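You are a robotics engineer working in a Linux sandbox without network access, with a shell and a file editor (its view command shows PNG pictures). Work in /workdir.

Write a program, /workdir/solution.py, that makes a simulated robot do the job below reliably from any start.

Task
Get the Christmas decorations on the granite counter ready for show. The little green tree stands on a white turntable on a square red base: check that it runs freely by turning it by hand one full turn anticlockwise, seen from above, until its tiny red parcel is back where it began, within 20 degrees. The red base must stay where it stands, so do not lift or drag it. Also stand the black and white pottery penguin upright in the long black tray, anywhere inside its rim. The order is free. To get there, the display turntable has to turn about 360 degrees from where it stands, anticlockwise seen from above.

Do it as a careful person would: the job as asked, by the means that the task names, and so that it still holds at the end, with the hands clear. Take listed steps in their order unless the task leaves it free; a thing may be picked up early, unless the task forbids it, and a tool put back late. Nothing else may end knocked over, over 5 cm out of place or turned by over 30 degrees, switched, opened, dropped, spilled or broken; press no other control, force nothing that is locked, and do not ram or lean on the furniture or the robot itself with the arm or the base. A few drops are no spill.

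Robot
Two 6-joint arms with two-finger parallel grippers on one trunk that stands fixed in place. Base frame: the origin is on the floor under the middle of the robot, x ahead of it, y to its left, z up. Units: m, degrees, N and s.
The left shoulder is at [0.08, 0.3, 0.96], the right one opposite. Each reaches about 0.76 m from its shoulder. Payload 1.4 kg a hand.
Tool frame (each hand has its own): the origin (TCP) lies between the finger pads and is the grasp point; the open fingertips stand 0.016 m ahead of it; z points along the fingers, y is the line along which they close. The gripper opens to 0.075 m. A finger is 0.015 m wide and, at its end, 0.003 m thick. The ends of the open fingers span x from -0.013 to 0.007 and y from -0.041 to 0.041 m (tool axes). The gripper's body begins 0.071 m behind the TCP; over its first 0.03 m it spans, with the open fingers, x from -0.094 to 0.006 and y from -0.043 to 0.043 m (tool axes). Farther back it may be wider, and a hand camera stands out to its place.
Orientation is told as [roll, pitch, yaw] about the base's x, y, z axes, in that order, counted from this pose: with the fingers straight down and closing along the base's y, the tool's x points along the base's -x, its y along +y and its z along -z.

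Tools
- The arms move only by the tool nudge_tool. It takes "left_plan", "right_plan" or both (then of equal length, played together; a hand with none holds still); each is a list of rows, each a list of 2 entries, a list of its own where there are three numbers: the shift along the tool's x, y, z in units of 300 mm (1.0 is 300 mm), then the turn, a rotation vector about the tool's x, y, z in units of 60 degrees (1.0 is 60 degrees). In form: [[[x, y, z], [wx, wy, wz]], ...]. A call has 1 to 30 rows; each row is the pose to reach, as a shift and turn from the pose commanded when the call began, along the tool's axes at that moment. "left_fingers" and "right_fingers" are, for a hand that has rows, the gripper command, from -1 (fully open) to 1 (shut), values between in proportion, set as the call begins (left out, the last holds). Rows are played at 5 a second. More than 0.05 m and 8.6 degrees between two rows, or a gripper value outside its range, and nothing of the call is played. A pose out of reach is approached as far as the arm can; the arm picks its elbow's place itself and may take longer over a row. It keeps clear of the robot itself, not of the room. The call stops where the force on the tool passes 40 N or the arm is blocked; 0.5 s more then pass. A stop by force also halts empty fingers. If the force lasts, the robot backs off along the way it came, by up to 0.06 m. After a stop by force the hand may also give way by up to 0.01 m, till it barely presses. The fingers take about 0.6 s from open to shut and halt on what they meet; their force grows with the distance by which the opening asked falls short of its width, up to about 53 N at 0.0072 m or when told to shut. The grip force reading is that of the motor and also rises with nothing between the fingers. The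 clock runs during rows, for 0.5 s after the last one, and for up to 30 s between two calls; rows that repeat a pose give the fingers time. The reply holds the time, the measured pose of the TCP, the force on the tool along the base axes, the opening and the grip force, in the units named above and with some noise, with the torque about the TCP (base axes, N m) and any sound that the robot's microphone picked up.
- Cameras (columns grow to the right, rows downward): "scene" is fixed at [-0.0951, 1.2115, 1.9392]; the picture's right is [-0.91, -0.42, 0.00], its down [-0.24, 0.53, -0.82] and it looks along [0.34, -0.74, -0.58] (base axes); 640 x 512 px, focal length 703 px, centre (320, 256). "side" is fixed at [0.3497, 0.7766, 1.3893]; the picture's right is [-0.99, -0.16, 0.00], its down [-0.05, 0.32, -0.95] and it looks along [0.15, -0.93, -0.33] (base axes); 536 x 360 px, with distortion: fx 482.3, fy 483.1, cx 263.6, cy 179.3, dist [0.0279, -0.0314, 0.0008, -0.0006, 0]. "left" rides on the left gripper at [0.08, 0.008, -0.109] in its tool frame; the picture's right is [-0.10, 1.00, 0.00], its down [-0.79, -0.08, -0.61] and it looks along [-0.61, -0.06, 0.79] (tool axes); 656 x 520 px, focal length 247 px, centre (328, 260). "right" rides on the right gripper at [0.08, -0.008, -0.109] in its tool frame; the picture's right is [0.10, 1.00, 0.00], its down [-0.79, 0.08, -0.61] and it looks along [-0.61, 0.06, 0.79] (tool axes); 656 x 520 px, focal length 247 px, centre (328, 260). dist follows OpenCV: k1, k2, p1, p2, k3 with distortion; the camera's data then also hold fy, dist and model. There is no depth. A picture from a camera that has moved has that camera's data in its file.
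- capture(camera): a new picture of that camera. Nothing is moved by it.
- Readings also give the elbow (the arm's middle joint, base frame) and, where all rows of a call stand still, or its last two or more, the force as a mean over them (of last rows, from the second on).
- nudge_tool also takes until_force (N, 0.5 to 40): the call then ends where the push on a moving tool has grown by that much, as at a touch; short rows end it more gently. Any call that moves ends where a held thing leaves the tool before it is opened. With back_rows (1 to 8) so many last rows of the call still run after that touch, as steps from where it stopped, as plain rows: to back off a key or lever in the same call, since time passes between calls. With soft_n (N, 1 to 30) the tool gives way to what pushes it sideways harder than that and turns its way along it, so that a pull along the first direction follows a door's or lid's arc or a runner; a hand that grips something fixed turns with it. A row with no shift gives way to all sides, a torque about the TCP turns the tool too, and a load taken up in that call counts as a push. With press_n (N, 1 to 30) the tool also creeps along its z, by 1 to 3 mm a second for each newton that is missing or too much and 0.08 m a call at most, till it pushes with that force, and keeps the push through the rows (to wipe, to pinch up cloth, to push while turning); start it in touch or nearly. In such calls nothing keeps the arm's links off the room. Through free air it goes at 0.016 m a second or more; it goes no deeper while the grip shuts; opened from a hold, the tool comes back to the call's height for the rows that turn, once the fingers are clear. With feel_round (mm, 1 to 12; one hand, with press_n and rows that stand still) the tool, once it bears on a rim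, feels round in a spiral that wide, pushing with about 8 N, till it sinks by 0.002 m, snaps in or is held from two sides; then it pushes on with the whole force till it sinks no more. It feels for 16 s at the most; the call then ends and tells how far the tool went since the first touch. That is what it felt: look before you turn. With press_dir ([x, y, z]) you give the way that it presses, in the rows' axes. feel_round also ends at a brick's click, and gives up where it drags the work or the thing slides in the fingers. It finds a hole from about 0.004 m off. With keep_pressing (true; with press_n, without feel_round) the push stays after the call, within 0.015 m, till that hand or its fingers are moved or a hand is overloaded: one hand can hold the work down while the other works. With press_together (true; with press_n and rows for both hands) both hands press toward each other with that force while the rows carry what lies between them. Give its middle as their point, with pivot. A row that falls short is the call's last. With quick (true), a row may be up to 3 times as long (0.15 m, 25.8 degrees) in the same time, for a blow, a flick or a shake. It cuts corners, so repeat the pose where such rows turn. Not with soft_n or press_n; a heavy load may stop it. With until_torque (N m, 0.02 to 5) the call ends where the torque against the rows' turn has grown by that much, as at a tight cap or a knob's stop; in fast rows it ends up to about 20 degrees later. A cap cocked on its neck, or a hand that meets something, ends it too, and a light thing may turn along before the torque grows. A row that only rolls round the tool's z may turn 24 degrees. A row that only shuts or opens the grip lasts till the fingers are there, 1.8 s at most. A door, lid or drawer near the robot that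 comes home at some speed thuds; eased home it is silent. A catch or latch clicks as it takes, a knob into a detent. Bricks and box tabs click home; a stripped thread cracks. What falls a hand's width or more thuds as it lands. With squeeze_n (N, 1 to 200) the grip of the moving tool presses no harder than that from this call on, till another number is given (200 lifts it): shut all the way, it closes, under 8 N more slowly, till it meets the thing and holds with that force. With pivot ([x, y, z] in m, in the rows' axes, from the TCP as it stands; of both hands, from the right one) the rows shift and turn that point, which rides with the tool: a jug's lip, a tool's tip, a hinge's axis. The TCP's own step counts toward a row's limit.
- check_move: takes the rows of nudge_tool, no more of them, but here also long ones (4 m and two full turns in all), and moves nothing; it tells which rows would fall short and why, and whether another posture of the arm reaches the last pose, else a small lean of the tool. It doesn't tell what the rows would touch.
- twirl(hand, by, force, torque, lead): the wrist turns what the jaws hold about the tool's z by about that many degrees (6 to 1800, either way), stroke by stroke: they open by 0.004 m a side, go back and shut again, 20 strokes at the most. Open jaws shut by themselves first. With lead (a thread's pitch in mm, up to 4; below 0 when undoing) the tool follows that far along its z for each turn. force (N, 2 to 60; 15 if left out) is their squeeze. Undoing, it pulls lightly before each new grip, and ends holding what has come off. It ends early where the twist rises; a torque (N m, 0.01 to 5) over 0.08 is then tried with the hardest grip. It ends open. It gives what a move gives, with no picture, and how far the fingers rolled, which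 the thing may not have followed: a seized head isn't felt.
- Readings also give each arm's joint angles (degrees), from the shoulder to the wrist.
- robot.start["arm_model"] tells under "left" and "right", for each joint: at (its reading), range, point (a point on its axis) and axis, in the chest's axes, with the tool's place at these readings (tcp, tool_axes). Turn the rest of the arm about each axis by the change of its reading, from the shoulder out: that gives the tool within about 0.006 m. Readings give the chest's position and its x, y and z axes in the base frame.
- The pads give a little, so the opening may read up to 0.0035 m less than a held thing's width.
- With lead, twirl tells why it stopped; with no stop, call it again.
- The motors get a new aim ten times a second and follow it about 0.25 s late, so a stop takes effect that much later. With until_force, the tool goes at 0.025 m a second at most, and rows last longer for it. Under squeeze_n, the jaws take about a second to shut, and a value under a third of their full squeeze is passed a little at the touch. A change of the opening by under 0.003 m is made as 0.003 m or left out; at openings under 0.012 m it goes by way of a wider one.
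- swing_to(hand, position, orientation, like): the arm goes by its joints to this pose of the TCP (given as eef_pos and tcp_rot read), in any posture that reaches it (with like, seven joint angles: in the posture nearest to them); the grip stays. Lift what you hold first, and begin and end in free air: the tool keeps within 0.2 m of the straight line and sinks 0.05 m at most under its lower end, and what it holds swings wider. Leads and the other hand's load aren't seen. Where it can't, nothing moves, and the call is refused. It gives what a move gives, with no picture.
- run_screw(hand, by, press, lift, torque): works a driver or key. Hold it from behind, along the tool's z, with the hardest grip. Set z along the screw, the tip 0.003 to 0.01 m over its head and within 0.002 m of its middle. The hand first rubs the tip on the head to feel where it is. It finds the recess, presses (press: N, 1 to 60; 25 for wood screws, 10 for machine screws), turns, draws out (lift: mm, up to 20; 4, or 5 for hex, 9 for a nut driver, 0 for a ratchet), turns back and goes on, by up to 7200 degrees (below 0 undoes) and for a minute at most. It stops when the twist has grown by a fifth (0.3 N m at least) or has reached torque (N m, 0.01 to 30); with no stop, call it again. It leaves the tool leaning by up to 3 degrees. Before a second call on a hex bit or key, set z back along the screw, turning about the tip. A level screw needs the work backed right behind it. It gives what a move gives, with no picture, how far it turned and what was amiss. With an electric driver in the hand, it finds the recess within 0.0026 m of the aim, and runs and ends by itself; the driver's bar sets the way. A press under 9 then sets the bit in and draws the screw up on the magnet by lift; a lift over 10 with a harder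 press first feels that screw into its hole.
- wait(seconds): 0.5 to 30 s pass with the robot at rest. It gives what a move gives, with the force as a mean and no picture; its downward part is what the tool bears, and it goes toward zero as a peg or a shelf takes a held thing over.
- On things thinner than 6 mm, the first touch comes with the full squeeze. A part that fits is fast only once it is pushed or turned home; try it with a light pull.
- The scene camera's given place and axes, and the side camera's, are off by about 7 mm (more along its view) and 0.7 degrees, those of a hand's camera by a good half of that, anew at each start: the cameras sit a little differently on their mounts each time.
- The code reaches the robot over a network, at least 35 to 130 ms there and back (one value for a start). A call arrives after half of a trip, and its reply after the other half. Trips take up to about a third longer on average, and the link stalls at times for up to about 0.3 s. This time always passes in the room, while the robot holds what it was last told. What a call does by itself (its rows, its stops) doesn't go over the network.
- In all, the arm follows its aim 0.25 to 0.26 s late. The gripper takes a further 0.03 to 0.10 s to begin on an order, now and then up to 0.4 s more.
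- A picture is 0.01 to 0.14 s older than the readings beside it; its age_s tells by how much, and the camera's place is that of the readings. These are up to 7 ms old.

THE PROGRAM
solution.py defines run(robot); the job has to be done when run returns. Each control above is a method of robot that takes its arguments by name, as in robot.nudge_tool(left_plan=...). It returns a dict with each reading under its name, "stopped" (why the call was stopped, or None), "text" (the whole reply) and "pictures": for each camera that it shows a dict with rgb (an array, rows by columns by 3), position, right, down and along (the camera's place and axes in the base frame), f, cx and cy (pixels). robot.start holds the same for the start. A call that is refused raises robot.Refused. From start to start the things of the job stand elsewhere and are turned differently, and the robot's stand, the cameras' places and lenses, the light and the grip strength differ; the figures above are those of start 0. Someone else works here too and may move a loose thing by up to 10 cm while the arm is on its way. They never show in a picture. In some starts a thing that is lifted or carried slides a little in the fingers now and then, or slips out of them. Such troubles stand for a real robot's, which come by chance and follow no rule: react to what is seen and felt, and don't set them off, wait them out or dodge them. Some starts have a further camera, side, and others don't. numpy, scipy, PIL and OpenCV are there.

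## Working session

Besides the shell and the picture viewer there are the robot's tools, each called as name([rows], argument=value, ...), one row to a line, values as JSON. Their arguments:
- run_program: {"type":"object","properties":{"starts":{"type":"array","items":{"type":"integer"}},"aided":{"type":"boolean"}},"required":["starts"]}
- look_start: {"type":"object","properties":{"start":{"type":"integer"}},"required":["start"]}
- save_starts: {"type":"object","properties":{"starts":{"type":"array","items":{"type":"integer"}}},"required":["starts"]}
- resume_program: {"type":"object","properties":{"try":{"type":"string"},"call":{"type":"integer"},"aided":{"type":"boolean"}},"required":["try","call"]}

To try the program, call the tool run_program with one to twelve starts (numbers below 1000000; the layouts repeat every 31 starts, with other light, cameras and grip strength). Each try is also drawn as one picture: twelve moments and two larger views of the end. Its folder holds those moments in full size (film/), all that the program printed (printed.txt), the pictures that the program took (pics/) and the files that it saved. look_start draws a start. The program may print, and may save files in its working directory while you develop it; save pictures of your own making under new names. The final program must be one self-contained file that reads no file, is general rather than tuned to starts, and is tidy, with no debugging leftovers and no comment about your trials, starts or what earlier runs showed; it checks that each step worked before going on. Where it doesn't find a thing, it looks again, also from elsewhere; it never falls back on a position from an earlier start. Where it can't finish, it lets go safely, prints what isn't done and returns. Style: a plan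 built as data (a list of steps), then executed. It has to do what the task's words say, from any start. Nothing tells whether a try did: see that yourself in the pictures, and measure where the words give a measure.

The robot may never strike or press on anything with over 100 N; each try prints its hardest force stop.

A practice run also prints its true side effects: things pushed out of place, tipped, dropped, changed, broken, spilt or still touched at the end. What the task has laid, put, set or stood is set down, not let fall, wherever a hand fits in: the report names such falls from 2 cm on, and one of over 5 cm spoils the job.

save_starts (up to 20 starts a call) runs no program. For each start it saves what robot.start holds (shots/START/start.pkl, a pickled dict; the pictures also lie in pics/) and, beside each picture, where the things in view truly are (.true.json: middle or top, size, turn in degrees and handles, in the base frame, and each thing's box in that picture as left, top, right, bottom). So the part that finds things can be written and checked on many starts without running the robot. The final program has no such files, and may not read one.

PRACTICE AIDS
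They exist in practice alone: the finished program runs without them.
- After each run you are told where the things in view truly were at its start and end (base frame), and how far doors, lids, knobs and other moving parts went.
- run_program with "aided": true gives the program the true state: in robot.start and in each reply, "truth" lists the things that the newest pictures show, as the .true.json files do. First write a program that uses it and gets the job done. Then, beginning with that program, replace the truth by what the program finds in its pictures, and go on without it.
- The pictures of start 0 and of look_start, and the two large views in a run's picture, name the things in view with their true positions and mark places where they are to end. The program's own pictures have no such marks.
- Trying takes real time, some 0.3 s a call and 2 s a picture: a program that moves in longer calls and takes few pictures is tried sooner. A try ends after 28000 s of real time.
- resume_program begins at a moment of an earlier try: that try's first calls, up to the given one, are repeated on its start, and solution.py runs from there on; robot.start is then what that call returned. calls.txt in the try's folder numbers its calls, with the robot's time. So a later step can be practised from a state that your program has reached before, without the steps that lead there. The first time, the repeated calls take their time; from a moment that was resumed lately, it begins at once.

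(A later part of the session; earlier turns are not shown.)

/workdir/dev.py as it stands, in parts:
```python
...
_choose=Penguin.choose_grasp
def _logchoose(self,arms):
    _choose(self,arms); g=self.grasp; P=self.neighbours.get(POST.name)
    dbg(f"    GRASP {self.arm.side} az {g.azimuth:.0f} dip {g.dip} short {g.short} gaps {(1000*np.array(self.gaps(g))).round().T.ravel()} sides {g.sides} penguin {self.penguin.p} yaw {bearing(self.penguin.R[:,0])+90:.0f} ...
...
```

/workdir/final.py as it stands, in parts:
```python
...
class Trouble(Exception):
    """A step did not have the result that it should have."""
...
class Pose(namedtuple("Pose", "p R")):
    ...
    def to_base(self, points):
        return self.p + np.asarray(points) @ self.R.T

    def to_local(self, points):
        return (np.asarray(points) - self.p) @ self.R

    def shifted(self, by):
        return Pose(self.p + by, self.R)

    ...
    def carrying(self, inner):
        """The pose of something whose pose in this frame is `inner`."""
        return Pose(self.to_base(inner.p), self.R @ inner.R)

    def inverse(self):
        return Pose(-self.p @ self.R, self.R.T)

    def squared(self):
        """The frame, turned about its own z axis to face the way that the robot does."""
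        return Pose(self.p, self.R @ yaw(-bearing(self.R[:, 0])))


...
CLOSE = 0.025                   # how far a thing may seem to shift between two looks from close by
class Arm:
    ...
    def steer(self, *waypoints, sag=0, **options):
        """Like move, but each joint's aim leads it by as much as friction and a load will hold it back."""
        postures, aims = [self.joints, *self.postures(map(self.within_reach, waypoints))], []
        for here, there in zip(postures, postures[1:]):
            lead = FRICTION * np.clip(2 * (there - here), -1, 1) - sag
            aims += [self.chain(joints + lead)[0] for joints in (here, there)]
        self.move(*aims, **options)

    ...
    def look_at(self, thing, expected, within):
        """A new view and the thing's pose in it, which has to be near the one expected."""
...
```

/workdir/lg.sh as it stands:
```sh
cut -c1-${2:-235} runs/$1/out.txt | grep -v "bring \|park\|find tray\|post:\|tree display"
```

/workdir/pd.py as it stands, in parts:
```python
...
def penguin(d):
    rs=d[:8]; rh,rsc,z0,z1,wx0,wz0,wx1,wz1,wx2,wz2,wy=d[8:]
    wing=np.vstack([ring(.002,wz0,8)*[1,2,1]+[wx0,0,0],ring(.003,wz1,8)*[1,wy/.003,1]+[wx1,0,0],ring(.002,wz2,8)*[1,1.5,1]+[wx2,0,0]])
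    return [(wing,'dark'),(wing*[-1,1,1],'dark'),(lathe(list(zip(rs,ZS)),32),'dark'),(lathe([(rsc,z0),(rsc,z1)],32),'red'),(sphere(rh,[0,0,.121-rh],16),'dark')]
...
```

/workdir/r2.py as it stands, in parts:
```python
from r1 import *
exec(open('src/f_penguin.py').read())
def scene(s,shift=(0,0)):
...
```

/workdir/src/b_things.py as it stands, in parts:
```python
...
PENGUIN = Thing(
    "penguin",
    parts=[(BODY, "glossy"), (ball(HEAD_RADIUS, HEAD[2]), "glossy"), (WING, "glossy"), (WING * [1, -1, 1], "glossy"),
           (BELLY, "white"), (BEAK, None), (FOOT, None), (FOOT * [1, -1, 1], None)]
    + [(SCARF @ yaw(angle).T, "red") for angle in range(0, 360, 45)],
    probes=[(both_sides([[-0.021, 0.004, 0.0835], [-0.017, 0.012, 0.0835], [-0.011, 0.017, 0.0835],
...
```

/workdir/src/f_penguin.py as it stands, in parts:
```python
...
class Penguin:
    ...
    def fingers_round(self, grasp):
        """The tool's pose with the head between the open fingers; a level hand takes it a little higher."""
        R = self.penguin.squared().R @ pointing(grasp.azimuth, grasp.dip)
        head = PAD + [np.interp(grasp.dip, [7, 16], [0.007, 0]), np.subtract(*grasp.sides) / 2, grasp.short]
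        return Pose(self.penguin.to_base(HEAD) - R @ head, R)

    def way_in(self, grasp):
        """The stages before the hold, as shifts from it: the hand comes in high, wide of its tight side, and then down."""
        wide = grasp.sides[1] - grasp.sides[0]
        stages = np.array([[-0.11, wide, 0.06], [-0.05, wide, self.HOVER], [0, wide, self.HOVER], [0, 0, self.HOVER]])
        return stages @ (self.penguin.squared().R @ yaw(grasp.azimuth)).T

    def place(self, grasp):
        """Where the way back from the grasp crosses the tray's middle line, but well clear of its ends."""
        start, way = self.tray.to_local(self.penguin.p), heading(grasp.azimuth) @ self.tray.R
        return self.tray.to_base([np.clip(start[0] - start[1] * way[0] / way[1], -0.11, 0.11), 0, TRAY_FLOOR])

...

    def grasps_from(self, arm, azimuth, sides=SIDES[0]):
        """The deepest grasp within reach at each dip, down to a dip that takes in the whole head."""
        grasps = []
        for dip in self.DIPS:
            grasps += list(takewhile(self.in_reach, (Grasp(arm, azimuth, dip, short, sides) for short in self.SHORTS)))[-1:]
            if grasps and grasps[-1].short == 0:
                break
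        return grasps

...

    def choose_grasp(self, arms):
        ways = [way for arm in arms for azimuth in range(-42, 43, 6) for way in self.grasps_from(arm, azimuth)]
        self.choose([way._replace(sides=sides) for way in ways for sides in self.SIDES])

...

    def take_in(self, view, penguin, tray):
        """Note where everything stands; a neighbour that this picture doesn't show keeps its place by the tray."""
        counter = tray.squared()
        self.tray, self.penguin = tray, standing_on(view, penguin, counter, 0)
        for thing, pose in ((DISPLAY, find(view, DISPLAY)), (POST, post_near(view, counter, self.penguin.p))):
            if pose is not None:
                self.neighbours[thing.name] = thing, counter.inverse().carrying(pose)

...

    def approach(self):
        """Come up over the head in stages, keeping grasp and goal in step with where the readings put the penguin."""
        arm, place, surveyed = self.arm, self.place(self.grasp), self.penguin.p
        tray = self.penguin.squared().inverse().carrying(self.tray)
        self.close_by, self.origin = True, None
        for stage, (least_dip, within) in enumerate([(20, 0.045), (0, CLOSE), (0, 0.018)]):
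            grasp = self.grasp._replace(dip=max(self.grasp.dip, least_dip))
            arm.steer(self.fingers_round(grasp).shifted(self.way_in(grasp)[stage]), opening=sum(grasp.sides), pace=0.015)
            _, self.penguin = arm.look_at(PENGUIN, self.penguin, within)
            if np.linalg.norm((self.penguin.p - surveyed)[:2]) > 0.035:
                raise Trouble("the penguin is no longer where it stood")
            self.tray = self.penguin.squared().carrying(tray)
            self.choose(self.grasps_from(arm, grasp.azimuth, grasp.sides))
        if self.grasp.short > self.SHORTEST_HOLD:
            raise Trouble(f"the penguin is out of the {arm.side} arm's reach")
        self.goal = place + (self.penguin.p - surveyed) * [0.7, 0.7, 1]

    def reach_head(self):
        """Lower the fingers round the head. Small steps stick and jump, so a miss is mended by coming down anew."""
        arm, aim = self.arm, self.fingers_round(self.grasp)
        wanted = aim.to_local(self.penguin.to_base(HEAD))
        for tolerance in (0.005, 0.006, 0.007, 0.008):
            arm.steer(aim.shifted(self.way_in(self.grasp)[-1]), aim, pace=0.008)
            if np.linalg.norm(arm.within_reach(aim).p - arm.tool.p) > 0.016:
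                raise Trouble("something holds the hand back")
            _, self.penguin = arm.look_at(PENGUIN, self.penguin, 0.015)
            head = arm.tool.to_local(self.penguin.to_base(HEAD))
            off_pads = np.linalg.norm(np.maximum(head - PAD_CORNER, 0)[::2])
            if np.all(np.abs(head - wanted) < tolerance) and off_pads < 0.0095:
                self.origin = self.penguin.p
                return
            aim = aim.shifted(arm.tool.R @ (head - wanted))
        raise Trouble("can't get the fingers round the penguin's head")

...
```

```bash
cd /workdir && sh lg.sh 033_start2 200 | tail -27; echo; sh lg.sh 034_start26 200 | tail -27
```

```text
    GRASP right az -6 dip 1 short 0.007 gaps [ -6. 109.   8.   8. 134.  15.] sides (0.024, 0.0375) penguin [ 0.7572 -0.0729  0.9033] yaw 269 place [ 0.5528 -0.0507  0.9178] post [-0.071 -0.069  0.007]
    find penguin: [ 0.76   -0.0728  0.9086] tilt 3 q 0.90 l 0.98 yaw -91 head in tool [-150.7  -25.4  362.9] | true [0.746, -0.049, 0.994] -90.0 0
    GRASP right az -6 dip 1 short 0.007 gaps [ -5. 109.   8.   8. 134.  15.] sides (0.024, 0.0375) penguin [ 0.7595 -0.0732  0.9081] yaw 269 place [ 0.5541 -0.0509  0.9211] post [-0.07  -0.069  0.006]
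#17 t=171.5 approach r at [ 0.6458 -0.0346  1.0756] dip 22 az -7 lag [-0.5 -1.1  5. ] [ 0.5 -0.1  0.4] F [-0.9, -0.4, -0.3] w 0.0616 g 0.1 el 29.7 
    find penguin: [ 0.7531 -0.0577  0.9257] tilt 2 q 0.94 l 0.59 yaw -92 head in tool [  5.1  -7.8 120.3] | true [0.746, -0.049, 0.994] -90.0 0
#19 t=178.8 approach r at [ 0.6973 -0.0306  1.0698] dip 1 az -6 lag [-2.3  1.2  8.1] [ 0.4 -0.2  0.2] F [-3.5, -1.8, 0.2] w 0.0616 g 0.1 el 52.1 
    follow penguin: [ 0.752  -0.0512  0.9221] tilt 1 q 0.89 l 0.47 yaw -92 head in tool [ 45.9 -12.8  59.8] | true [0.746, -0.049, 0.994] -90.0 0
#21 t=182.4 approach r at [ 0.7302 -0.0368  1.0661] dip 2 az -6 lag [-2.2  1.   8.6] [-0.  -0.7 -0.3] F [-2.1, 0.1, 0.6] w 0.0616 g 0.0 el 31.0 
    follow penguin: [ 0.7538 -0.0483  0.9242] tilt 1 q 0.83 l 0.50 yaw -92 head in tool [40.2 -8.  27.8] | true [0.746, -0.049, 0.994] -90.0 0
#23 t=186.3 reach_head r at [ 0.7412 -0.0376  1.0538] dip -0 az -6 lag [-2.3  1.7 38.7] [ 1.5 -3.3  0.2] F [0.0, 0.8, 5.7] w 0.0616 g 0.2 el 30.8 
>>> Reach head: something holds the hand back.
#24 t=191.6 withdraw/let_go r at [ 0.6819 -0.033   1.1073] dip 0 az -6 lag [ 3.5 -1.2 -9.2] [-0.5  1.  -0.2] F [7.6, 5.0, 2.7] w 0.0616 g 0.0 el 54.8 
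    find penguin: [ 0.7576 -0.0727  0.9047] tilt 3 q 0.88 l 0.85 yaw -90 head in tool [-163.8   23.   383.9] | true [0.746, -0.049, 0.994] -90.0 0
    GRASP right az 0 dip 7 short 0.01 gaps [ -7. 138.   1.   8. 155.  10.] sides (0.024, 0.0375) penguin [ 0.7568 -0.0731  0.9046] yaw 269 place [ 0.5606 -0.0725  0.9184] post [-0.068 -0.069  0.006]
    find penguin: [ 0.7698 -0.0687  0.905 ] tilt 2 q 0.85 l 0.99 yaw -90 head in tool [-154.2  -10.5  367.1] | true [0.746, -0.049, 0.994] -90.0 0
    GRASP right az 0 dip 7 short 0.013 gaps [ -6. 137.   2.   8. 155.  10.] sides (0.024, 0.0375) penguin [ 0.7581 -0.0722  0.9072] yaw 268 place [ 0.5604 -0.0716  0.9212] post [-0.069 -0.069  0.006]
#31 t=226.1 approach r at [ 0.644  -0.0432  1.0805] dip 22 az -1 lag [-1.1 -1.7  7. ] [ 0.6 -0.3  0.4] F [-5.0, -3.6, -0.8] w 0.061 g 0.1 el 42.5 
    find penguin: [ 0.7512 -0.0567  0.9232] tilt 2 q 0.93 l 0.55 yaw -92 head in tool [ 11.7  -9.3 122.7] | true [0.746, -0.049, 0.994] -90.0 0
#33 t=232.5 approach r at [ 0.6914 -0.0342  1.0608] dip 9 az -1 lag [-1.5  1.6  7. ] [ 0.4 -0.1  0.1] F [-3.5, -1.5, -0.1] w 0.061 g 0.0 el 51.8 
    follow penguin: [ 0.7521 -0.0537  0.9227] tilt 1 q 0.93 l 0.57 yaw -92 head in tool [ 27.6 -16.6  68.2] | true [0.746, -0.049, 0.994] -90.0 0
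#35 t=236.3 approach r at [ 0.7229 -0.0382  1.0668] dip 8 az 0 lag [-2.   1.3  7.2] [ 0.1 -0.4  0. ] F [-1.7, -0.5, 0.7] w 0.061 g 0.1 el 29.8 
    follow penguin: [ 0.7539 -0.0502  0.9247] tilt 1 q 0.94 l 0.50 yaw -92 head in tool [ 36.1 -10.6  38.6] | true [0.746, -0.049, 0.994] -90.0 0
#37 t=240.2 reach_head r at [ 0.7386 -0.0353  1.0424] dip 7 az 1 lag [-2.9  6.4 15.5] [ 0.  -1.1  0.7] F [-2.0, 0.5, 1.7] w 0.061 g 0.1 el 28.4 
    follow penguin: [ 0.7555 -0.0481  0.9249] tilt 2 q 0.80 l 0.59 yaw -92 head in tool [ 14.4 -12.3  22.2] | true [0.746, -0.048, 0.995] -90.0 0
#39 t=245.0 reach_head r at [ 0.7404 -0.0352  1.0393] dip 6 az 2 lag [-4.  12.5 32.7] [ 0.6 -3.3  1.6] F [-6.2, 0.9, 3.2] w 0.061 g 0.1 el 32.8 
>>> Reach head: something holds the hand back.
#40 t=250.5 withdraw/let_go r at [ 0.6818 -0.0361  1.0932] dip 6 az 1 lag [ 4.1 -0.9 -8.9] [-0.8  0.9 -0. ] F [7.9, 3.8, 2.2] w 0.061 g 0.1 el 56.2 

    find penguin: [0.7813 0.0352 0.9588] tilt 3 q 0.92 l 0.52 yaw -154 head in tool [ 18.9  22.1 111.1] | true [0.785, 0.036, 0.994] -151.0 0
>>> Approach: the penguin is no longer where it stood.
#10 t=138.7 withdraw/let_go r at [0.6076 0.007  1.1407] dip 5 az 0 lag [ 3.1 -0.3 -8.2] [-1.2  0.9 -0. ] F [9.2, 6.1, 3.3] w 0.0614 g 0.1 el 63.2 
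    find penguin: [0.8169 0.026  0.9641] tilt 2 q 0.98 l 0.80 yaw -146 head in tool [-256.   106.8  397.9] | true [0.785, 0.036, 0.994] -151.0 0
    GRASP left az -18 dip 7 short 0.07 gaps [ 11.  98.  59.   8. 131.  60.] sides (0.0375, 0.0375) penguin [0.8189 0.0266 0.9635] yaw 211 place [0.6116 0.094  0.9598] post [-0.058 -0.104 -0.   ]
    find penguin: [0.791  0.0399 0.9043] tilt 5 q 0.97 l 0.78 yaw -152 head in tool [-101.9   35.   370.9] | true [0.785, 0.036, 0.994] -151.0 0
    GRASP left az -36 dip 1 short 0.01 gaps [ -5.  41.  46.   8. 101.  63.] sides (0.029, 0.0375) penguin [0.7748 0.0417 0.9159] yaw 205 place [0.5915 0.1344 0.921 ] post [-0.055 -0.097 -0.003]
#19 t=178.7 approach l at [0.6795 0.1177 1.0591] dip 22 az -36 lag [-4.1 -0.8 -7. ] [-0.5  1.8  0.4] F [-7.2, 0.6, -1.9] w 0.0662 g 0.1 el 50.2 
    find penguin: [0.7933 0.0373 0.918 ] tilt 2 q 0.95 l 0.41 yaw -152 head in tool [-17.1   0.  147.5] | true [0.785, 0.036, 0.994] -151.0 0
#21 t=185.6 approach l at [0.7254 0.0963 1.0462] dip 5 az -36 lag [-3.4 -0.2 -3.9] [0.2 1.  0. ] F [-5.7, 1.2, 0.1] w 0.0662 g 0.1 el 58.7 
    follow penguin: [0.7973 0.0386 0.9187] tilt 2 q 0.88 l 0.34 yaw -151 head in tool [18.5 -5.5 97.7] | true [0.785, 0.036, 0.994] -151.0 0
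#23 t=189.7 approach l at [0.7399 0.0884 1.0617] dip 10 az -36 lag [-0.7  1.6 -3.5] [-0.8  0.6  0.1] F [-9.3, 2.4, -1.7] w 0.0662 g 0.0 el 33.5 
    follow penguin: [0.7971 0.0359 0.9202] tilt 2 q 0.91 l 0.33 yaw -151 head in tool [ 26.6 -11.5  86.3] | true [0.785, 0.036, 0.994] -151.0 0
>>> Approach: the penguin is out of the left arm's reach.
#25 t=194.7 withdraw/let_go l at [0.6927 0.1244 1.1061] dip 11 az -36 lag [  3.4  -0.9 -18.2] [-0.5  2.2  0.1] F [7.9, -2.0, 2.2] w 0.0662 g 0.1 el 55.2 
    find penguin: [0.8157 0.0257 0.9644] tilt 2 q 1.00 l 0.89 yaw -146 head in tool [-254.8  107.5  396.7] | true [0.785, 0.036, 0.994] -151.0 0
    GRASP left az -18 dip 7 short 0.07 gaps [ 10. 100.  59.   8. 132.  60.] sides (0.0375, 0.0375) penguin [0.8201 0.0271 0.9636] yaw 211 place [0.612  0.0946 0.9596] post [-0.059 -0.104 -0.   ]
    find penguin: [0.7953 0.0393 0.9017] tilt 5 q 0.96 l 0.57 yaw -150 head in tool [-105.6   34.   375.1] | true [0.785, 0.036, 0.994] -151.0 0
    GRASP left az -30 dip 1 short 0.004 gaps [ -7.  57.  42.   8. 101.  63.] sides (0.029, 0.0375) penguin [0.774  0.0415 0.9152] yaw 206 place [0.5912 0.1342 0.9205] post [-0.055 -0.097 -0.003]
#34 t=236.8 approach l at [0.6758 0.1052 1.0566] dip 22 az -30 lag [-3.7 -0.9 -5.8] [-0.2  1.5  0.3] F [-6.8, 1.5, -1.8] w 0.0667 g 0.0 el 56.0 
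    find penguin: [0.7936 0.0385 0.917 ] tilt 2 q 0.91 l 0.47 yaw -151 head in tool [-16.5  -1.4 143.6] | true [0.785, 0.036, 0.994] -151.0 0
#36 t=242.6 approach l at [0.7218 0.0914 1.0458] dip 8 az -30 lag [-2.3  0.7 -5.7] [ 0.1  1.2 -0. ] F [-5.0, 2.1, -0.4] w 0.0667 g 0.0 el 59.0 
    follow penguin: [0.7961 0.04   0.9182] tilt 3 q 0.89 l 0.43 yaw -151 head in tool [13.1 -9.6 97.3] | true [0.785, 0.036, 0.994] -151.0 0
#38 t=246.6 approach l at [0.7592 0.0702 1.0539] dip 5 az -30 lag [-0.9  2.7 -2.1] [-0.2  0.6 -0. ] F [-6.9, 2.1, -0.3] w 0.0667 g 0.2 el 33.1 
    follow penguin: [0.798  0.0367 0.9208] tilt 2 q 0.86 l 0.53 yaw -151 head in tool [ 27.8 -13.   56.1] | true [0.785, 0.036, 0.994] -151.0 0
>>> Approach: the penguin is out of the left arm's reach.
#40 t=252.0 withdraw/let_go l at [0.7089 0.1002 1.0971] dip 5 az -30 lag [  3.8  -1.7 -19.6] [-0.   1.8  0.1] F [6.3, -1.7, 0.6] w 0.0667 g 0.0 el 59.6 
```

```bash
cd /workdir && python - <<'EOF'
p='src/f_penguin.py'; s=open(p).read()
a=s.index("    def choose_grasp(self, arms):"); b=s.index("    def take_in(")
s=s[:a]+'''    def choose_grasp(self, arms, azimuths=range(-42, 43, 6), openings=SIDES):
        ways = [way for arm in arms for azimuth in azimuths for way in self.grasps_from(arm, azimuth, openings[0])]
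        if not ways:
            raise Trouble("the penguin is out of reach")
        self.grasp = min((way._replace(sides=sides) for way in ways for sides in openings), key=self.drawback)
        self.arm = self.grasp.arm

'''+s[b:]
s=s.replace("def grasps_from(self, arm, azimuth, sides=SIDES[0]):","def grasps_from(self, arm, azimuth, sides):")
a=s.index("    def approach(self):"); b=s.index("    def reach_head(")
s=s[:a]+'''    def approach(self):
        """Come up over the head in stages, keeping grasp and goal in step with where the readings put the penguin."""
        arm, first_seen, tray = self.arm, self.penguin, self.tray
        self.close_by, self.origin = True, None
        for stage, (least_dip, within, swerves) in enumerate([(20, 0.045, [-12, -6, 0, 6, 12]), (0, CLOSE, [0]), (0, 0.018, [0])]):
            grasp = self.grasp._replace(dip=max(self.grasp.dip, least_dip))
            arm.steer(self.fingers_round(grasp).shifted(self.way_in(grasp)[stage]), opening=sum(grasp.sides), pace=0.015)
            _, self.penguin = arm.look_at(PENGUIN, self.penguin, within)
            drift = self.penguin.p - first_seen.p
            if np.linalg.norm(drift[:2]) > 0.035:
                raise Trouble("the penguin is no longer where it stood")
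            self.tray = self.penguin.squared().carrying(first_seen.squared().inverse().carrying(tray))
            self.choose_grasp([arm], np.add(grasp.azimuth, swerves), [grasp.sides])
        if self.grasp.short > self.SHORTEST_HOLD:
            raise Trouble(f"the penguin is out of the {arm.side} arm's reach")
        self.goal = tray.to_base(self.tray.to_local(self.place(self.grasp))) + drift * [0.7, 0.7, 1]

'''+s[b:]
open(p,'w').write(s)
p='dev.py'; s=open(p).read()
s=s.replace("def _logchoose(self,arms):\n    _choose(self,arms);","def _logchoose(self,*a):\n    _choose(self,*a);")
open(p,'w').write(s)
EOF
sh mk.sh
```

```text
(no output)
```

run_program(starts=[67,69,72,75,87,88,83,70,92,79])

```text
start 67: the program ran to its end; ended at 494 s after 183 calls; force stops 0; side effects: penguin figurine tipped; penguin figurine was dropped, not set down; pottery penguin was let fall 5 cm into its place; picture: runs/035_start67/film.png
truly, at the start (base frame, m): display turntable middle [0.55, 0.257, 1.014], turned to 0.0 degrees (shut 0.0, open 360.0); pottery penguin middle [0.683, -0.006, 0.994], turned -171.0 degrees; black tray top [0.55, -0.057, 0.938], turned -90.0 degrees; left stocking holder middle [0.245, -0.49, 0.893], turned -90.0 degrees; turning display switch middle [0.545, 0.321, 0.958], slid to 0.0 (shut 0.0, open 0.01); turning tree display middle [0.55, 0.258, 0.959], turned -90.0 degrees; stocking loop middle [0.21, -0.491, 0.844], turned -91.0 degrees; long black tray middle [0.55, -0.057, 0.945], turned -90.0 degrees; tall cookie tin middle [0.6, 0.503, 1.048], turned -90.0 degrees; left christmas stocking middle [0.212, -0.488, 0.558], its own corners [[0.249, -0.392, 0.457], [0.196, -0.53, 0.342], [0.167, -0.602,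 0.735], [0.212, -0.488, 0.821]], 20% lying open; near cupboard left door middle [0.493, 0.448, 0.509], turned to 0.0 degrees (shut 0.0, open 88.0)
truly, at the end (base frame, m): display turntable middle [0.55, 0.26, 1.014], turned to 363.6 degrees (shut 0.0, open 360.0); pottery penguin middle [0.742, 0.063, 0.961], turned 63.0 degrees; black tray top [0.55, -0.057, 0.938], turned -90.0 degrees; turning tree display middle [0.55, 0.26, 0.959], turned -89.0 degrees; turning display switch middle [0.544, 0.323, 0.958], slid to 0.0 (shut 0.0, open 0.01); long black tray middle [0.55, -0.057, 0.945], turned -90.0 degrees; left stocking holder middle [0.245, -0.49, 0.893], turned -90.0 degrees; stocking loop middle [0.21, -0.491, 0.844], turned -91.0 degrees; tall cookie tin middle [0.6, 0.503, 1.048], turned -90.0 degrees; cookie tin lid middle [0.6, 0.503, 1.155], turned -90.0 degrees
truly, parts that move: display turntable turns from 0 (shut) to 360 (open) degrees: 0 at the start, 0 to 363.6 on the way, 363.6 at the end; turning display switch slides from 0 (shut) to 10 (open) mm: 0 at the start, 0 to 0 on the way, 0 at the end; near cupboard left door turns from 0 (shut) to 88 (open) degrees: 0 at the start, 0 to 0 on the way, 0 at the end
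The turntable has turned by 363 degrees; its base is 1 mm from where it stood.
Carry: the left arm fell short (stopped in row 12 (left hand): the held thing left the tool; the commanded pose is now the measured one).
Survey: can't find the penguin and the tray.
Survey: can't find the penguin and the tray.
Survey: can't find the penguin and the tray.
Survey: can't find the penguin and the tray.
Survey: can't find the penguin and the tray.
Survey: can't find the penguin and the tray.
Survey: can't find the penguin and the tray.
Not done: stand the penguin in the tray.

start 69: the program ran to its end; ended at 360 s after 130 calls; force stops 0; side effects: none; picture: runs/035_start69/film.png
truly, at the start (base frame, m): display turntable middle [0.6, 0.079, 1.014], turned to 0.0 degrees (shut 0.0, open 360.0); pottery penguin middle [0.727, -0.164, 0.994], turned -98.0 degrees; black tray top [0.6, -0.235, 0.938], turned -90.0 degrees; long black tray middle [0.6, -0.235, 0.945], turned -90.0 degrees; turning display switch middle [0.595, 0.143, 0.958], slid to 0.0 (shut 0.0, open 0.01); tall cookie tin middle [0.65, 0.325, 1.048], turned -90.0 degrees; turning tree display middle [0.6, 0.08, 0.959], turned -90.0 degrees; cookie tin lid middle [0.65, 0.325, 1.155], turned -90.0 degrees; near cupboard left door middle [0.543, 0.298, 0.509], turned to 0.0 degrees (shut 0.0, open 88.0); near cupboard right door middle [0.543, -0.22, 0.509], turned to 0.0 degrees (shut 0.0, open 88.0)
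truly, at the end (base frame, m): display turntable middle [0.602, 0.08, 1.014], turned to 357.5 degrees (shut 0.0, open 360.0); pottery penguin middle [0.605, -0.161, 0.998], turned -175.0 degrees; black tray top [0.6, -0.235, 0.938], turned -90.0 degrees; long black tray middle [0.6, -0.235, 0.945], turned -90.0 degrees; tall cookie tin middle [0.65, 0.325, 1.048], turned -90.0 degrees; turning tree display middle [0.601, 0.081, 0.959], turned -90.0 degrees; cookie tin lid middle [0.65, 0.325, 1.155], turned -90.0 degrees
truly, parts that move: display turntable turns from 0 (shut) to 360 (open) degrees: 0 at the start, -0.9 to 357.5 on the way, 357.5 at the end; turning display switch slides from 0 (shut) to 10 (open) mm: 0 at the start, 0 to 0 on the way, 0 at the end; near cupboard left door turns from 0 (shut) to 88 (open) degrees: 0 at the start, 0 to 0 on the way, 0 at the end; near cupboard right door turns from 0 (shut) to 88 (open) degrees: 0 at the start, 0 to 0 on the way, 0 at the end
The turntable has turned by 358 degrees; its base is 1 mm from where it stood.
Lift: the right arm fell short (stopped in row 12 (right hand): the held thing left the tool; the commanded pose is now the measured one).
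Lift: the right arm fell short (stopped in row 11 (right hand): the held thing left the tool; the commanded pose is now the measured one).
The penguin stands in the tray, 11 mm from its middle line.

start 72: the program ran to its end; ended at 273 s after 107 calls; force stops 0; side effects: none; picture: runs/035_start72/film.png
truly, at the start (base frame, m): display turntable middle [0.55, 0.268, 1.014], turned to 0.0 degrees (shut 0.0, open 360.0); pottery penguin middle [0.686, -0.007, 0.994], turned 142.0 degrees; black tray top [0.545, -0.06, 0.938], turned -94.0 degrees; left stocking holder middle [0.245, -0.49, 0.893], turned -90.0 degrees; turning display switch middle [0.545, 0.332, 0.958], slid to 0.0 (shut 0.0, open 0.01); turning tree display middle [0.55, 0.269, 0.959], turned -90.0 degrees; stocking loop middle [0.21, -0.491, 0.844], turned -91.0 degrees; long black tray middle [0.545, -0.06, 0.945], turned -94.0 degrees; tall cookie tin middle [0.6, 0.514, 1.048], turned -90.0 degrees; left christmas stocking middle [0.212, -0.488, 0.558], its own corners [[0.249, -0.392, 0.457], [0.196, -0.53, 0.342], [0.167, -0.602, 0.735], [0.212, -0.488, 0.821]], 20% lying open; near cupboard left door middle [0.493, 0.448, 0.509], turned to 0.0 degrees (shut 0.0, open 88.0)
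truly, at the end (base frame, m): display turntable middle [0.549, 0.266, 1.014], turned to 359.6 degrees (shut 0.0, open 360.0); pottery penguin middle [0.56, 0.046, 0.998], turned 141.0 degrees; black tray top [0.545, -0.06, 0.938], turned -94.0 degrees; turning tree display middle [0.548, 0.267, 0.959], turned -90.0 degrees; turning display switch middle [0.543, 0.33, 0.958], slid to 0.0 (shut 0.0, open 0.01); long black tray middle [0.545, -0.06, 0.945], turned -94.0 degrees; left stocking holder middle [0.245, -0.49, 0.893], turned -90.0 degrees; stocking loop middle [0.21, -0.491, 0.844], turned -91.0 degrees; tall cookie tin middle [0.6, 0.514, 1.048], turned -90.0 degrees; cookie tin lid middle [0.6, 0.514, 1.155], turned -90.0 degrees
truly, parts that move: display turntable turns from 0 (shut) to 360 (open) degrees: 0 at the start, -5.6 to 359.7 on the way, 359.6 at the end; turning display switch slides from 0 (shut) to 10 (open) mm: 0 at the start, 0 to 0 on the way, 0 at the end; near cupboard left door turns from 0 (shut) to 88 (open) degrees: 0 at the start, 0 to 0 on the way, 0 at the end
Turn round: the left arm fell short (stopped in row 1 (left hand): the held thing left the tool; the commanded pose is now the measured one).
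The turntable has turned by 360 degrees; its base is 2 mm from where it stood.
The penguin stands in the tray, 5 mm from its middle line.

start 75: the program ran to its end; ended at 338 s after 125 calls; force stops 0; side effects: none; picture: runs/035_start75/film.png
truly, at the start (base frame, m): display turntable middle [0.6, 0.289, 1.014], turned to 0.0 degrees (shut 0.0, open 360.0); pottery penguin middle [0.721, 0.054, 0.994], turned -89.0 degrees; black tray top [0.588, -0.1, 0.938], turned 89.0 degrees; turning tree display middle [0.6, 0.29, 0.959], turned -90.0 degrees; long black tray middle [0.588, -0.1, 0.945], turned 89.0 degrees; tall cookie tin middle [0.65, 0.535, 1.048], turned -90.0 degrees; left christmas stocking middle [0.262, -0.538, 0.558], its own corners [[0.299, -0.442, 0.457], [0.246, -0.58, 0.342], [0.217, -0.652, 0.735], [0.262, -0.538, 0.821]], 20% lying open; near cupboard left door middle [0.543, 0.398, 0.509], turned to 0.0 degrees (shut 0.0, open 88.0); near cupboard right door middle [0.543, -0.12, 0.509], turned to 0.0 degrees (shut 0.0, open 88.0); cookie tin lid middle [0.65, 0.535, 1.155], turned -90.0 degrees
truly, at the end (base frame, m): display turntable middle [0.6, 0.289, 1.014], turned to 361.9 degrees (shut 0.0, open 360.0); pottery penguin middle [0.584, 0.01, 0.998], turned -88.0 degrees; black tray top [0.588, -0.1, 0.938], turned 89.0 degrees; turning tree display middle [0.599, 0.29, 0.959], turned -90.0 degrees; long black tray middle [0.588, -0.1, 0.945], turned 89.0 degrees; tall cookie tin middle [0.65, 0.535, 1.048], turned -90.0 degrees
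truly, parts that move: display turntable turns from 0 (shut) to 360 (open) degrees: 0 at the start, 0 to 361.9 on the way, 361.9 at the end; near cupboard left door turns from 0 (shut) to 88 (open) degrees: 0 at the start, 0 to 0 on the way, 0 at the end; near cupboard right door turns from 0 (shut) to 88 (open) degrees: 0 at the start, 0 to 0 on the way, 0 at the end; turning display switch slides from 0 (shut) to 10 (open) mm: 0 at the start, 0 to 0 on the way, 0 at the end
Turn round: the left arm fell short (stopped in row 3 (left hand): the held thing left the tool; the commanded pose is now the measured one).
The turntable has turned by 362 degrees; its base is 2 mm from where it stood.
Lift: the left arm fell short (stopped in row 8 (left hand): the held thing left the tool; the commanded pose is now the measured one).
The penguin stands in the tray, 6 mm from its middle line.

start 87: the program ran to its end; ended at 211 s after 79 calls; force stops 0; side effects: none; picture: runs/035_start87/film.png
truly, at the start (base frame, m): display turntable middle [0.6, 0.156, 1.014], turned to 0.0 degrees (shut 0.0, open 360.0); pottery penguin middle [0.739, -0.152, 0.994], turned 169.0 degrees; black tray top [0.6, -0.158, 0.938], turned -90.0 degrees; turning display switch middle [0.595, 0.22, 0.958], slid to 0.0 (shut 0.0, open 0.01); long black tray middle [0.6, -0.158, 0.945], turned -90.0 degrees; turning tree display middle [0.6, 0.157, 0.959], turned -90.0 degrees; tall cookie tin middle [0.65, 0.402, 1.048], turned -90.0 degrees; cookie tin lid middle [0.65, 0.402, 1.155], turned -90.0 degrees; near cupboard left door middle [0.543, 0.298, 0.509], turned to 0.0 degrees (shut 0.0, open 88.0); near cupboard right door middle [0.543, -0.22, 0.509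], turned to 0.0 degrees (shut 0.0, open 88.0)
truly, at the end (base frame, m): display turntable middle [0.599, 0.155, 1.014], turned to 357.8 degrees (shut 0.0, open 360.0); pottery penguin middle [0.607, -0.151, 0.998], turned 165.0 degrees; black tray top [0.6, -0.158, 0.938], turned -90.0 degrees; turning display switch middle [0.593, 0.219, 0.958], slid to 0.0 (shut 0.0, open 0.01); long black tray middle [0.6, -0.158, 0.945], turned -90.0 degrees; turning tree display middle [0.598, 0.156, 0.959], turned -90.0 degrees; tall cookie tin middle [0.65, 0.402, 1.048], turned -90.0 degrees; cookie tin lid middle [0.65, 0.402, 1.155], turned -90.0 degrees
truly, parts that move: display turntable turns from 0 (shut) to 360 (open) degrees: 0 at the start, 0 to 357.8 on the way, 357.8 at the end; turning display switch slides from 0 (shut) to 10 (open) mm: 0 at the start, 0 to 0 on the way, 0 at the end; near cupboard left door turns from 0 (shut) to 88 (open) degrees: 0 at the start, 0 to 0 on the way, 0 at the end; near cupboard right door turns from 0 (shut) to 88 (open) degrees: 0 at the start, 0 to 0 on the way, 0 at the end
The turntable has turned by 359 degrees; its base is 2 mm from where it stood.
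The penguin stands in the tray, 7 mm from its middle line.

start 88: the program ran to its end; ended at 261 s after 97 calls; force stops 0; side effects: none; picture: runs/035_start88/film.png
truly, at the start (base frame, m): display turntable middle [0.6, 0.331, 1.014], turned to 0.0 degrees (shut 0.0, open 360.0); pottery penguin middle [0.738, -0.011, 0.994], turned -157.0 degrees; black tray top [0.59, 0.008, 0.938], turned -89.0 degrees; turning tree display middle [0.6, 0.332, 0.959], turned -90.0 degrees; left stocking holder middle [0.295, -0.49, 0.893], turned -90.0 degrees; stocking loop middle [0.26, -0.491, 0.844], turned -91.0 degrees; long black tray middle [0.59, 0.008, 0.945], turned -89.0 degrees; tall cookie tin middle [0.65, 0.577, 1.048], turned -90.0 degrees; left christmas stocking middle [0.262, -0.488, 0.558], its own corners [[0.299, -0.392, 0.457], [0.246, -0.53, 0.342], [0.217, -0.602, 0.735], [0.262, -0.488, 0.821]], 20% lying open; near cupboard left door middle [0.543, 0.448, 0.509], turned to 0.0 degrees (shut 0.0, open 88.0); near cupboard right door middle [0.543, -0.07, 0.509], turned to 0.0 degrees (shut 0.0, open 88.0)
truly, at the end (base frame, m): display turntable middle [0.601, 0.332, 1.014], turned to 363.9 degrees (shut 0.0, open 360.0); pottery penguin middle [0.597, 0.048, 0.998], turned -152.0 degrees; black tray top [0.59, 0.008, 0.938], turned -89.0 degrees; left stocking holder middle [0.295, -0.49, 0.893], turned -90.0 degrees; turning tree display middle [0.601, 0.332, 0.959], turned -90.0 degrees; stocking loop middle [0.26, -0.491, 0.844], turned -91.0 degrees; long black tray middle [0.59, 0.008, 0.945], turned -89.0 degrees
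truly, parts that move: display turntable turns from 0 (shut) to 360 (open) degrees: 0 at the start, 0 to 363.9 on the way, 363.9 at the end; near cupboard left door turns from 0 (shut) to 88 (open) degrees: 0 at the start, 0 to 0 on the way, 0 at the end; near cupboard right door turns from 0 (shut) to 88 (open) degrees: 0 at the start, 0 to 0 on the way, 0 at the end; turning display switch slides from 0 (shut) to 10 (open) mm: 0 at the start, 0 to 0 on the way, 0 at the end
Turn round: the left arm fell short (stopped in row 5 (left hand): the held thing left the tool; the commanded pose is now the measured one).
The turntable has turned by 365 degrees; its base is 2 mm from where it stood.
The penguin stands in the tray, 14 mm from its middle line.

start 83: the program ran to its end; ended at 223 s after 81 calls; force stops 0; side effects: none; picture: runs/035_start83/film.png
truly, at the start (base frame, m): display turntable middle [0.6, 0.153, 1.014], turned to 0.0 degrees (shut 0.0, open 360.0); pottery penguin middle [0.729, -0.127, 0.994], turned 21.0 degrees; black tray top [0.6, -0.161, 0.938], turned -90.0 degrees; turning display switch middle [0.595, 0.217, 0.958], slid to 0.0 (shut 0.0, open 0.01); long black tray middle [0.6, -0.161, 0.945], turned -90.0 degrees; turning tree display middle [0.6, 0.154, 0.959], turned -90.0 degrees; tall cookie tin middle [0.65, 0.399, 1.048], turned -90.0 degrees; cookie tin lid middle [0.65, 0.399, 1.155], turned -90.0 degrees; near cupboard left door middle [0.543, 0.298, 0.509], turned to 0.0 degrees (shut 0.0, open 88.0); near cupboard right door middle [0.543, -0.22, 0.509], turned to 0.0 degrees (shut 0.0, open 88.0)
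truly, at the end (base frame, m): display turntable middle [0.601, 0.153, 1.014], turned to 360.2 degrees (shut 0.0, open 360.0); pottery penguin middle [0.608, -0.141, 0.998], turned 22.0 degrees; black tray top [0.6, -0.161, 0.938], turned -90.0 degrees; turning display switch middle [0.595, 0.217, 0.958], slid to 0.0 (shut 0.0, open 0.01); long black tray middle [0.6, -0.161, 0.945], turned -90.0 degrees; turning tree display middle [0.601, 0.154, 0.959], turned -90.0 degrees; tall cookie tin middle [0.65, 0.399, 1.048], turned -90.0 degrees; cookie tin lid middle [0.65, 0.399, 1.155], turned -90.0 degrees
truly, parts that move: display turntable turns from 0 (shut) to 360 (open) degrees: 0 at the start, -1.7 to 360.2 on the way, 360.2 at the end; turning display switch slides from 0 (shut) to 10 (open) mm: 0 at the start, 0 to 0 on the way, 0 at the end; near cupboard left door turns from 0 (shut) to 88 (open) degrees: 0 at the start, 0 to 0 on the way, 0 at the end; near cupboard right door turns from 0 (shut) to 88 (open) degrees: 0 at the start, 0 to 0 on the way, 0 at the end
The turntable has turned by 361 degrees; its base is 2 mm from where it stood.
The penguin stands in the tray, 6 mm from its middle line.

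start 70: the program ran to its end; ended at 212 s after 81 calls; force stops 0; side effects: none; picture: runs/035_start70/film.png
truly, at the start (base frame, m): display turntable middle [0.55, 0.24, 1.014], turned to 0.0 degrees (shut 0.0, open 360.0); pottery penguin middle [0.686, -0.092, 0.994], turned 51.0 degrees; black tray top [0.545, -0.044, 0.938], turned -92.0 degrees; turning display switch middle [0.545, 0.304, 0.958], slid to 0.0 (shut 0.0, open 0.01); turning tree display middle [0.55, 0.241, 0.959], turned -90.0 degrees; left stocking holder middle [0.245, -0.59, 0.893], turned -90.0 degrees; long black tray middle [0.545, -0.044, 0.945], turned -92.0 degrees; tall cookie tin middle [0.6, 0.486, 1.048], turned -90.0 degrees; near cupboard left door middle [0.493, 0.348, 0.509], turned to 0.0 degrees (shut 0.0, open 88.0); left christmas stocking middle [0.212, -0.588, 0.558], its own corners [[0.249, -0.492, 0.457], [0.196, -0.63, 0.342], [0.167, -0.702, 0.735], [0.212, -0.588, 0.821]], 20% lying open; near cupboard right door middle [0.493, -0.17, 0.509], turned to 0.0 degrees (shut 0.0, open 88.0); cookie tin lid middle [0.6, 0.486, 1.155], turned -90.0 degrees
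truly, at the end (base frame, m): display turntable middle [0.551, 0.241, 1.014], turned to 363.1 degrees (shut 0.0, open 360.0); pottery penguin middle [0.554, -0.09, 0.998], turned 46.0 degrees; black tray top [0.545, -0.044, 0.938], turned -92.0 degrees; turning display switch middle [0.545, 0.304, 0.958], slid to 0.0 (shut 0.0, open 0.01); turning tree display middle [0.55, 0.241, 0.959], turned -90.0 degrees; long black tray middle [0.545, -0.044, 0.945], turned -92.0 degrees; tall cookie tin middle [0.6, 0.486, 1.048], turned -90.0 degrees; left stocking holder middle [0.245, -0.59, 0.893], turned -90.0 degrees; cookie tin lid middle [0.6, 0.486, 1.155], turned -90.0 degrees
truly, parts that move: display turntable turns from 0 (shut) to 360 (open) degrees: 0 at the start, 0 to 363.2 on the way, 363.1 at the end; turning display switch slides from 0 (shut) to 10 (open) mm: 0 at the start, 0 to 0 on the way, 0 at the end; near cupboard left door turns from 0 (shut) to 88 (open) degrees: 0 at the start, 0 to 0 on the way, 0 at the end; near cupboard right door turns from 0 (shut) to 88 (open) degrees: 0 at the start, 0 to 0 on the way, 0 at the end
The turntable has turned by 362 degrees; its base is 2 mm from where it stood.
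The penguin stands in the tray, 11 mm from its middle line.

start 92: the program ran to its end; ended at 205 s after 78 calls; force stops 0; side effects: none; picture: runs/035_start92/film.png
truly, at the start (base frame, m): display turntable middle [0.55, 0.232, 1.014], turned to 0.0 degrees (shut 0.0, open 360.0); pottery penguin middle [0.67, -0.129, 0.994], turned 80.0 degrees; black tray top [0.55, -0.082, 0.938], turned -90.0 degrees; left stocking holder middle [0.245, -0.49, 0.893], turned -90.0 degrees; turning display switch middle [0.545, 0.296, 0.958], slid to 0.0 (shut 0.0, open 0.01); turning tree display middle [0.55, 0.233, 0.959], turned -90.0 degrees; stocking loop middle [0.21, -0.491, 0.844], turned -91.0 degrees; long black tray middle [0.55, -0.082, 0.945], turned -90.0 degrees; tall cookie tin middle [0.6, 0.478, 1.048], turned -90.0 degrees; left christmas stocking middle [0.212, -0.488, 0.558], its own corners [[0.249, -0.392, 0.457], [0.196, -0.53, 0.342], [0.167, -0.602, 0.735], [0.212, -0.488, 0.821]], 20% lying open; cookie tin lid middle [0.6, 0.478, 1.155], turned -90.0 degrees; near cupboard left door middle [0.493, 0.448, 0.509], turned to 0.0 degrees (shut 0.0, open 88.0)
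truly, at the end (base frame, m): display turntable middle [0.551, 0.233, 1.014], turned to 361.9 degrees (shut 0.0, open 360.0); pottery penguin middle [0.55, -0.169, 0.998], turned 79.0 degrees; turning display switch middle [0.545, 0.296, 0.958], slid to 0.0 (shut 0.0, open 0.01); turning tree display middle [0.55, 0.233, 0.959], turned -90.0 degrees; long black tray middle [0.55, -0.082, 0.945], turned -90.0 degrees; left stocking holder middle [0.245, -0.49, 0.893], turned -90.0 degrees; stocking loop middle [0.21, -0.491, 0.844], turned -91.0 degrees; tall cookie tin middle [0.6, 0.478, 1.048], turned -90.0 degrees; cookie tin lid middle [0.6, 0.478, 1.155], turned -90.0 degrees
truly, parts that move: display turntable turns from 0 (shut) to 360 (open) degrees: 0 at the start, 0 to 361.9 on the way, 361.9 at the end; turning display switch slides from 0 (shut) to 10 (open) mm: 0 at the start, 0 to 0 on the way, 0 at the end; near cupboard left door turns from 0 (shut) to 88 (open) degrees: 0 at the start, 0 to 0 on the way, 0 at the end
The turntable has turned by 361 degrees; its base is 1 mm from where it stood.
The penguin stands in the tray, 4 mm from its middle line.

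start 79: the program ran to its end; ended at 208 s after 84 calls; force stops 0; side effects: none; picture: runs/035_start79/film.png
truly, at the start (base frame, m): display turntable middle [0.55, 0.177, 1.014], turned to 0.0 degrees (shut 0.0, open 360.0); pottery penguin middle [0.648, -0.118, 0.994], turned -120.0 degrees; black tray top [0.55, -0.137, 0.938], turned -90.0 degrees; left stocking holder middle [0.245, -0.54, 0.893], turned -90.0 degrees; turning display switch middle [0.545, 0.241, 0.958], slid to 0.0 (shut 0.0, open 0.01); turning tree display middle [0.55, 0.178, 0.959], turned -90.0 degrees; long black tray middle [0.55, -0.137, 0.945], turned -90.0 degrees; large pine cone middle [0.395, -0.585, 1.011], turned -90.0 degrees; tall cookie tin middle [0.6, 0.423, 1.048], turned -90.0 degrees; left christmas stocking middle [0.212, -0.538, 0.558], its own corners [[0.249, -0.442, 0.457], [0.196, -0.58, 0.342], [0.167, -0.652, 0.735], [0.212, -0.538, 0.821]], 20% lying open; cookie tin lid middle [0.6, 0.423, 1.155], turned -90.0 degrees; television power button middle [0.523, -0.58, 1.119], slid to -0.0 (shut 0.0, open 0.002); near cupboard left door middle [0.493, 0.398, 0.509], turned to 0.0 degrees (shut 0.0, open 88.0)
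truly, at the end (base frame, m): display turntable middle [0.552, 0.178, 1.014], turned to 361.5 degrees (shut 0.0, open 360.0); pottery penguin middle [0.548, -0.129, 0.998], turned -119.0 degrees; black tray top [0.55, -0.137, 0.938], turned -90.0 degrees; turning display switch middle [0.547, 0.241, 0.958], slid to 0.0 (shut 0.0, open 0.01); long black tray middle [0.55, -0.137, 0.945], turned -90.0 degrees; turning tree display middle [0.552, 0.178, 0.959], turned -90.0 degrees; tall cookie tin middle [0.6, 0.423, 1.048], turned -90.0 degrees; left stocking holder middle [0.245, -0.54, 0.893], turned -90.0 degrees; cookie tin lid middle [0.6, 0.423, 1.155], turned -90.0 degrees; large pine cone middle [0.395, -0.585, 1.011], turned -90.0 degrees; television power button middle [0.523, -0.58, 1.119], slid to -0.0 (shut 0.0, open 0.002)
truly, parts that move: display turntable turns from 0 (shut) to 360 (open) degrees: 0 at the start, -0.4 to 361.5 on the way, 361.5 at the end; turning display switch slides from 0 (shut) to 10 (open) mm: 0 at the start, 0 to 0 on the way, 0 at the end; television power button slides from 0 (shut) to 2 (open) mm: -0 at the start, -0 to -0 on the way, -0 at the end; near cupboard left door turns from 0 (shut) to 88 (open) degrees: 0 at the start, 0 to 0 on the way, 0 at the end
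The turntable has turned by 360 degrees; its base is 2 mm from where it stood.
The penguin stands in the tray, 1 mm from its middle line.
```

```bash
cd /workdir && grep -v "park\|find tray\|post:\|tree display\|Cell\|seek" runs/035_start67/out.txt | cut -c1-230 | sed -n '/GRASP/,$p' | head -50
```

```text
    GRASP left az -36 dip 22 short 0.004 gaps [ 29.  44.  11.   8. 109.  20.] sides (0.0375, 0.0375) penguin [ 0.6879 -0.0058  0.9309] yaw 208 place [0.5532 0.051  0.9349] post [ 0.005 -0.06   0.001]
    find penguin: [ 0.6966 -0.0037  0.9155] tilt 3 q 0.89 l 0.83 yaw -165 head in tool [-94.8  47.  318.8] | true None None None
    GRASP left az -36 dip 22 short 0.007 gaps [ 33. 117.  14.   8. 146.  26.] sides (0.0375, 0.0375) penguin [ 0.6833 -0.0014  0.9212] yaw 195 place [0.549  0.0561 0.9298] post [ 0.005 -0.064  0.001]
#55 t=153.0 approach l at [0.592  0.0689 1.0728] dip 26 az -37 lag [-4.5 -0.5 -1.1] [0.1 0.9 0.4] F [-5.2, 1.9, -1.4] w 0.075 g 0.1 el 72.9 
    find penguin: [ 0.6853 -0.0101  0.9262] tilt 4 q 0.93 l 0.52 yaw -170 head in tool [-12.7  -2.5 133.2] | true None None None
    GRASP left az -42 dip 16 short 0.004 gaps [ 11.  91.  15.   8. 147.  26.] sides (0.0375, 0.0375) penguin [ 0.6853 -0.0101  0.9262] yaw 190 place [0.5511 0.0475 0.9361] post [ 0.005 -0.064  0.001]
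#57 t=160.5 approach l at [0.6516 0.0278 1.0664] dip 17 az -43 lag [-3.5 -0.1  3.5] [ 0.3 -0.1  0. ] F [-5.6, 2.0, -2.1] w 0.075 g 0.2 el 56.5 
    follow penguin: [ 0.6831 -0.0102  0.9289] tilt 3 q 0.92 l 0.39 yaw -171 head in tool [19.8  0.2 60.1] | true None None None
    GRASP left az -42 dip 16 short 0 gaps [  9.  91.  12.   8. 147.  25.] sides (0.0375, 0.0375) penguin [ 0.6831 -0.0102  0.9289] yaw 189 place [0.5488 0.0475 0.9379] post [ 0.005 -0.064  0.001]
#59 t=164.7 approach l at [ 0.6786 -0.0002  1.0644] dip 17 az -43 lag [0.1 2.3 6.8] [-0.1 -0.8 -0.3] F [-6.7, 2.7, -1.5] w 0.075 g 0.0 el 31.0 
    follow penguin: [ 0.6806 -0.0123  0.9301] tilt 3 q 0.90 l 0.43 yaw -171 head in tool [28.6 -0.9 21.7] | true None None None
    GRASP left az -42 dip 16 short 0 gaps [  9.  91.  12.   8. 147.  25.] sides (0.0375, 0.0375) penguin [ 0.6806 -0.0123  0.9301] yaw 189 place [0.5464 0.0454 0.9388] post [ 0.005 -0.064  0.002]
#61 t=168.9 reach_head l at [ 0.6842 -0.0076  1.0291] dip 17 az -43 lag [-0.6  2.2  9.4] [-0.  -0.7 -0.1] F [0.9, 0.0, 1.9] w 0.075 g 0.0 el 39.6 
    follow penguin: [ 0.6819 -0.0116  0.9303] tilt 3 q 0.82 l 0.73 yaw -172 head in tool [-2.9  0.3  3.1] | true None None None
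#63 t=172.7 grip l at [ 0.6843 -0.0078  1.0289] dip 17 az -43 lag [-0.5  2.   9.2] [ 0.  -0.7 -0. ] F [-2.1, 1.9, 1.1] w 0.0412 g 28.2 el 39.6 
    follow penguin: [ 0.682  -0.0118  0.9304] tilt 3 q 0.79 l 0.38 yaw -171 head in tool [-3.   0.   2.3] | true None None None
#65 t=176.6 lift/bring_foot l at [ 0.6796 -0.0043  1.0588] dip 18 az -43 lag [ -2.6   1.8 -27.8] [1.5 3.9 0.2] F [-5.2, 1.3, -3.7] w 0.0412 g 28.1 el 30.5 
    follow penguin: [ 0.6765 -0.008   0.9603] tilt 3 q 0.79 l 0.43 yaw -171 head in tool [-3.  -0.   2.3] | true None None None
#67 t=183.8 carry/bring_foot l at [0.6393 0.0142 1.0591] dip 18 az -43 lag [ -2.   -0.1 -36.2] [2.  5.2 0.3] F [8.1, -3.0, -0.6] w 0.0412 g 28.3 el 62.1 
#68 t=187.3 carry/bring_foot l at [0.6117 0.0245 1.0887] dip 13 az -43 lag [ 60.3 -27.9  -5.4] [0.4 0.9 0. ] F [0.3, -0.2, 0.2] w 0.0375 g 0.1 el 75.0 stopped in row 12 (left hand): the held thing left the tool; the commanded pose
>>> Carry: the left arm fell short (stopped in row 12 (left hand): the held thing left the tool; the commanded pose is now the measured one).
#69 t=189.3 withdraw/let_go l at [0.6116 0.0247 1.0887] dip 13 az -43 lag [-0.1  0.2  0. ] [0.  0.1 0. ] F [-2.7, 0.2, -1.9] w 0.0744 g 0.0 el 75.0 
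#70 t=193.4 withdraw/let_go l at [0.5666 0.0653 1.1464] dip 13 az -42 lag [ 2.  -1.3 -3.5] [-0.2  0.7  0.5] F [4.8, -2.5, 2.5] w 0.0744 g 0.0 el 80.3 
    find penguin: NONE | true None None None
    find penguin: NONE | true None None None
    find penguin: NONE | true None None None
    find penguin: NONE | true None None None
    find penguin: NONE | true None None None
    find penguin: NONE | true None None None
>>> Survey: can't find the penguin and the tray.
    find penguin: NONE | true None None None
    find penguin: NONE | true None None None
    find penguin: NONE | true None None None
    find penguin: NONE | true None None None
    find penguin: NONE | true None None None
    find penguin: NONE | true None None None
>>> Survey: can't find the penguin and the tray.
    find penguin: NONE | true None None None
    find penguin: NONE | true None None None
    find penguin: NONE | true None None None
    find penguin: NONE | true None None None
    find penguin: NONE | true None None None
    find penguin: NONE | true None None None
>>> Survey: can't find the penguin and the tray.
    find penguin: NONE | true None None None
    find penguin: NONE | true None None None
    find penguin: NONE | true None None None
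    find penguin: NONE | true None None None
    find penguin: NONE | true None None None
    find penguin: NONE | true None None None
```

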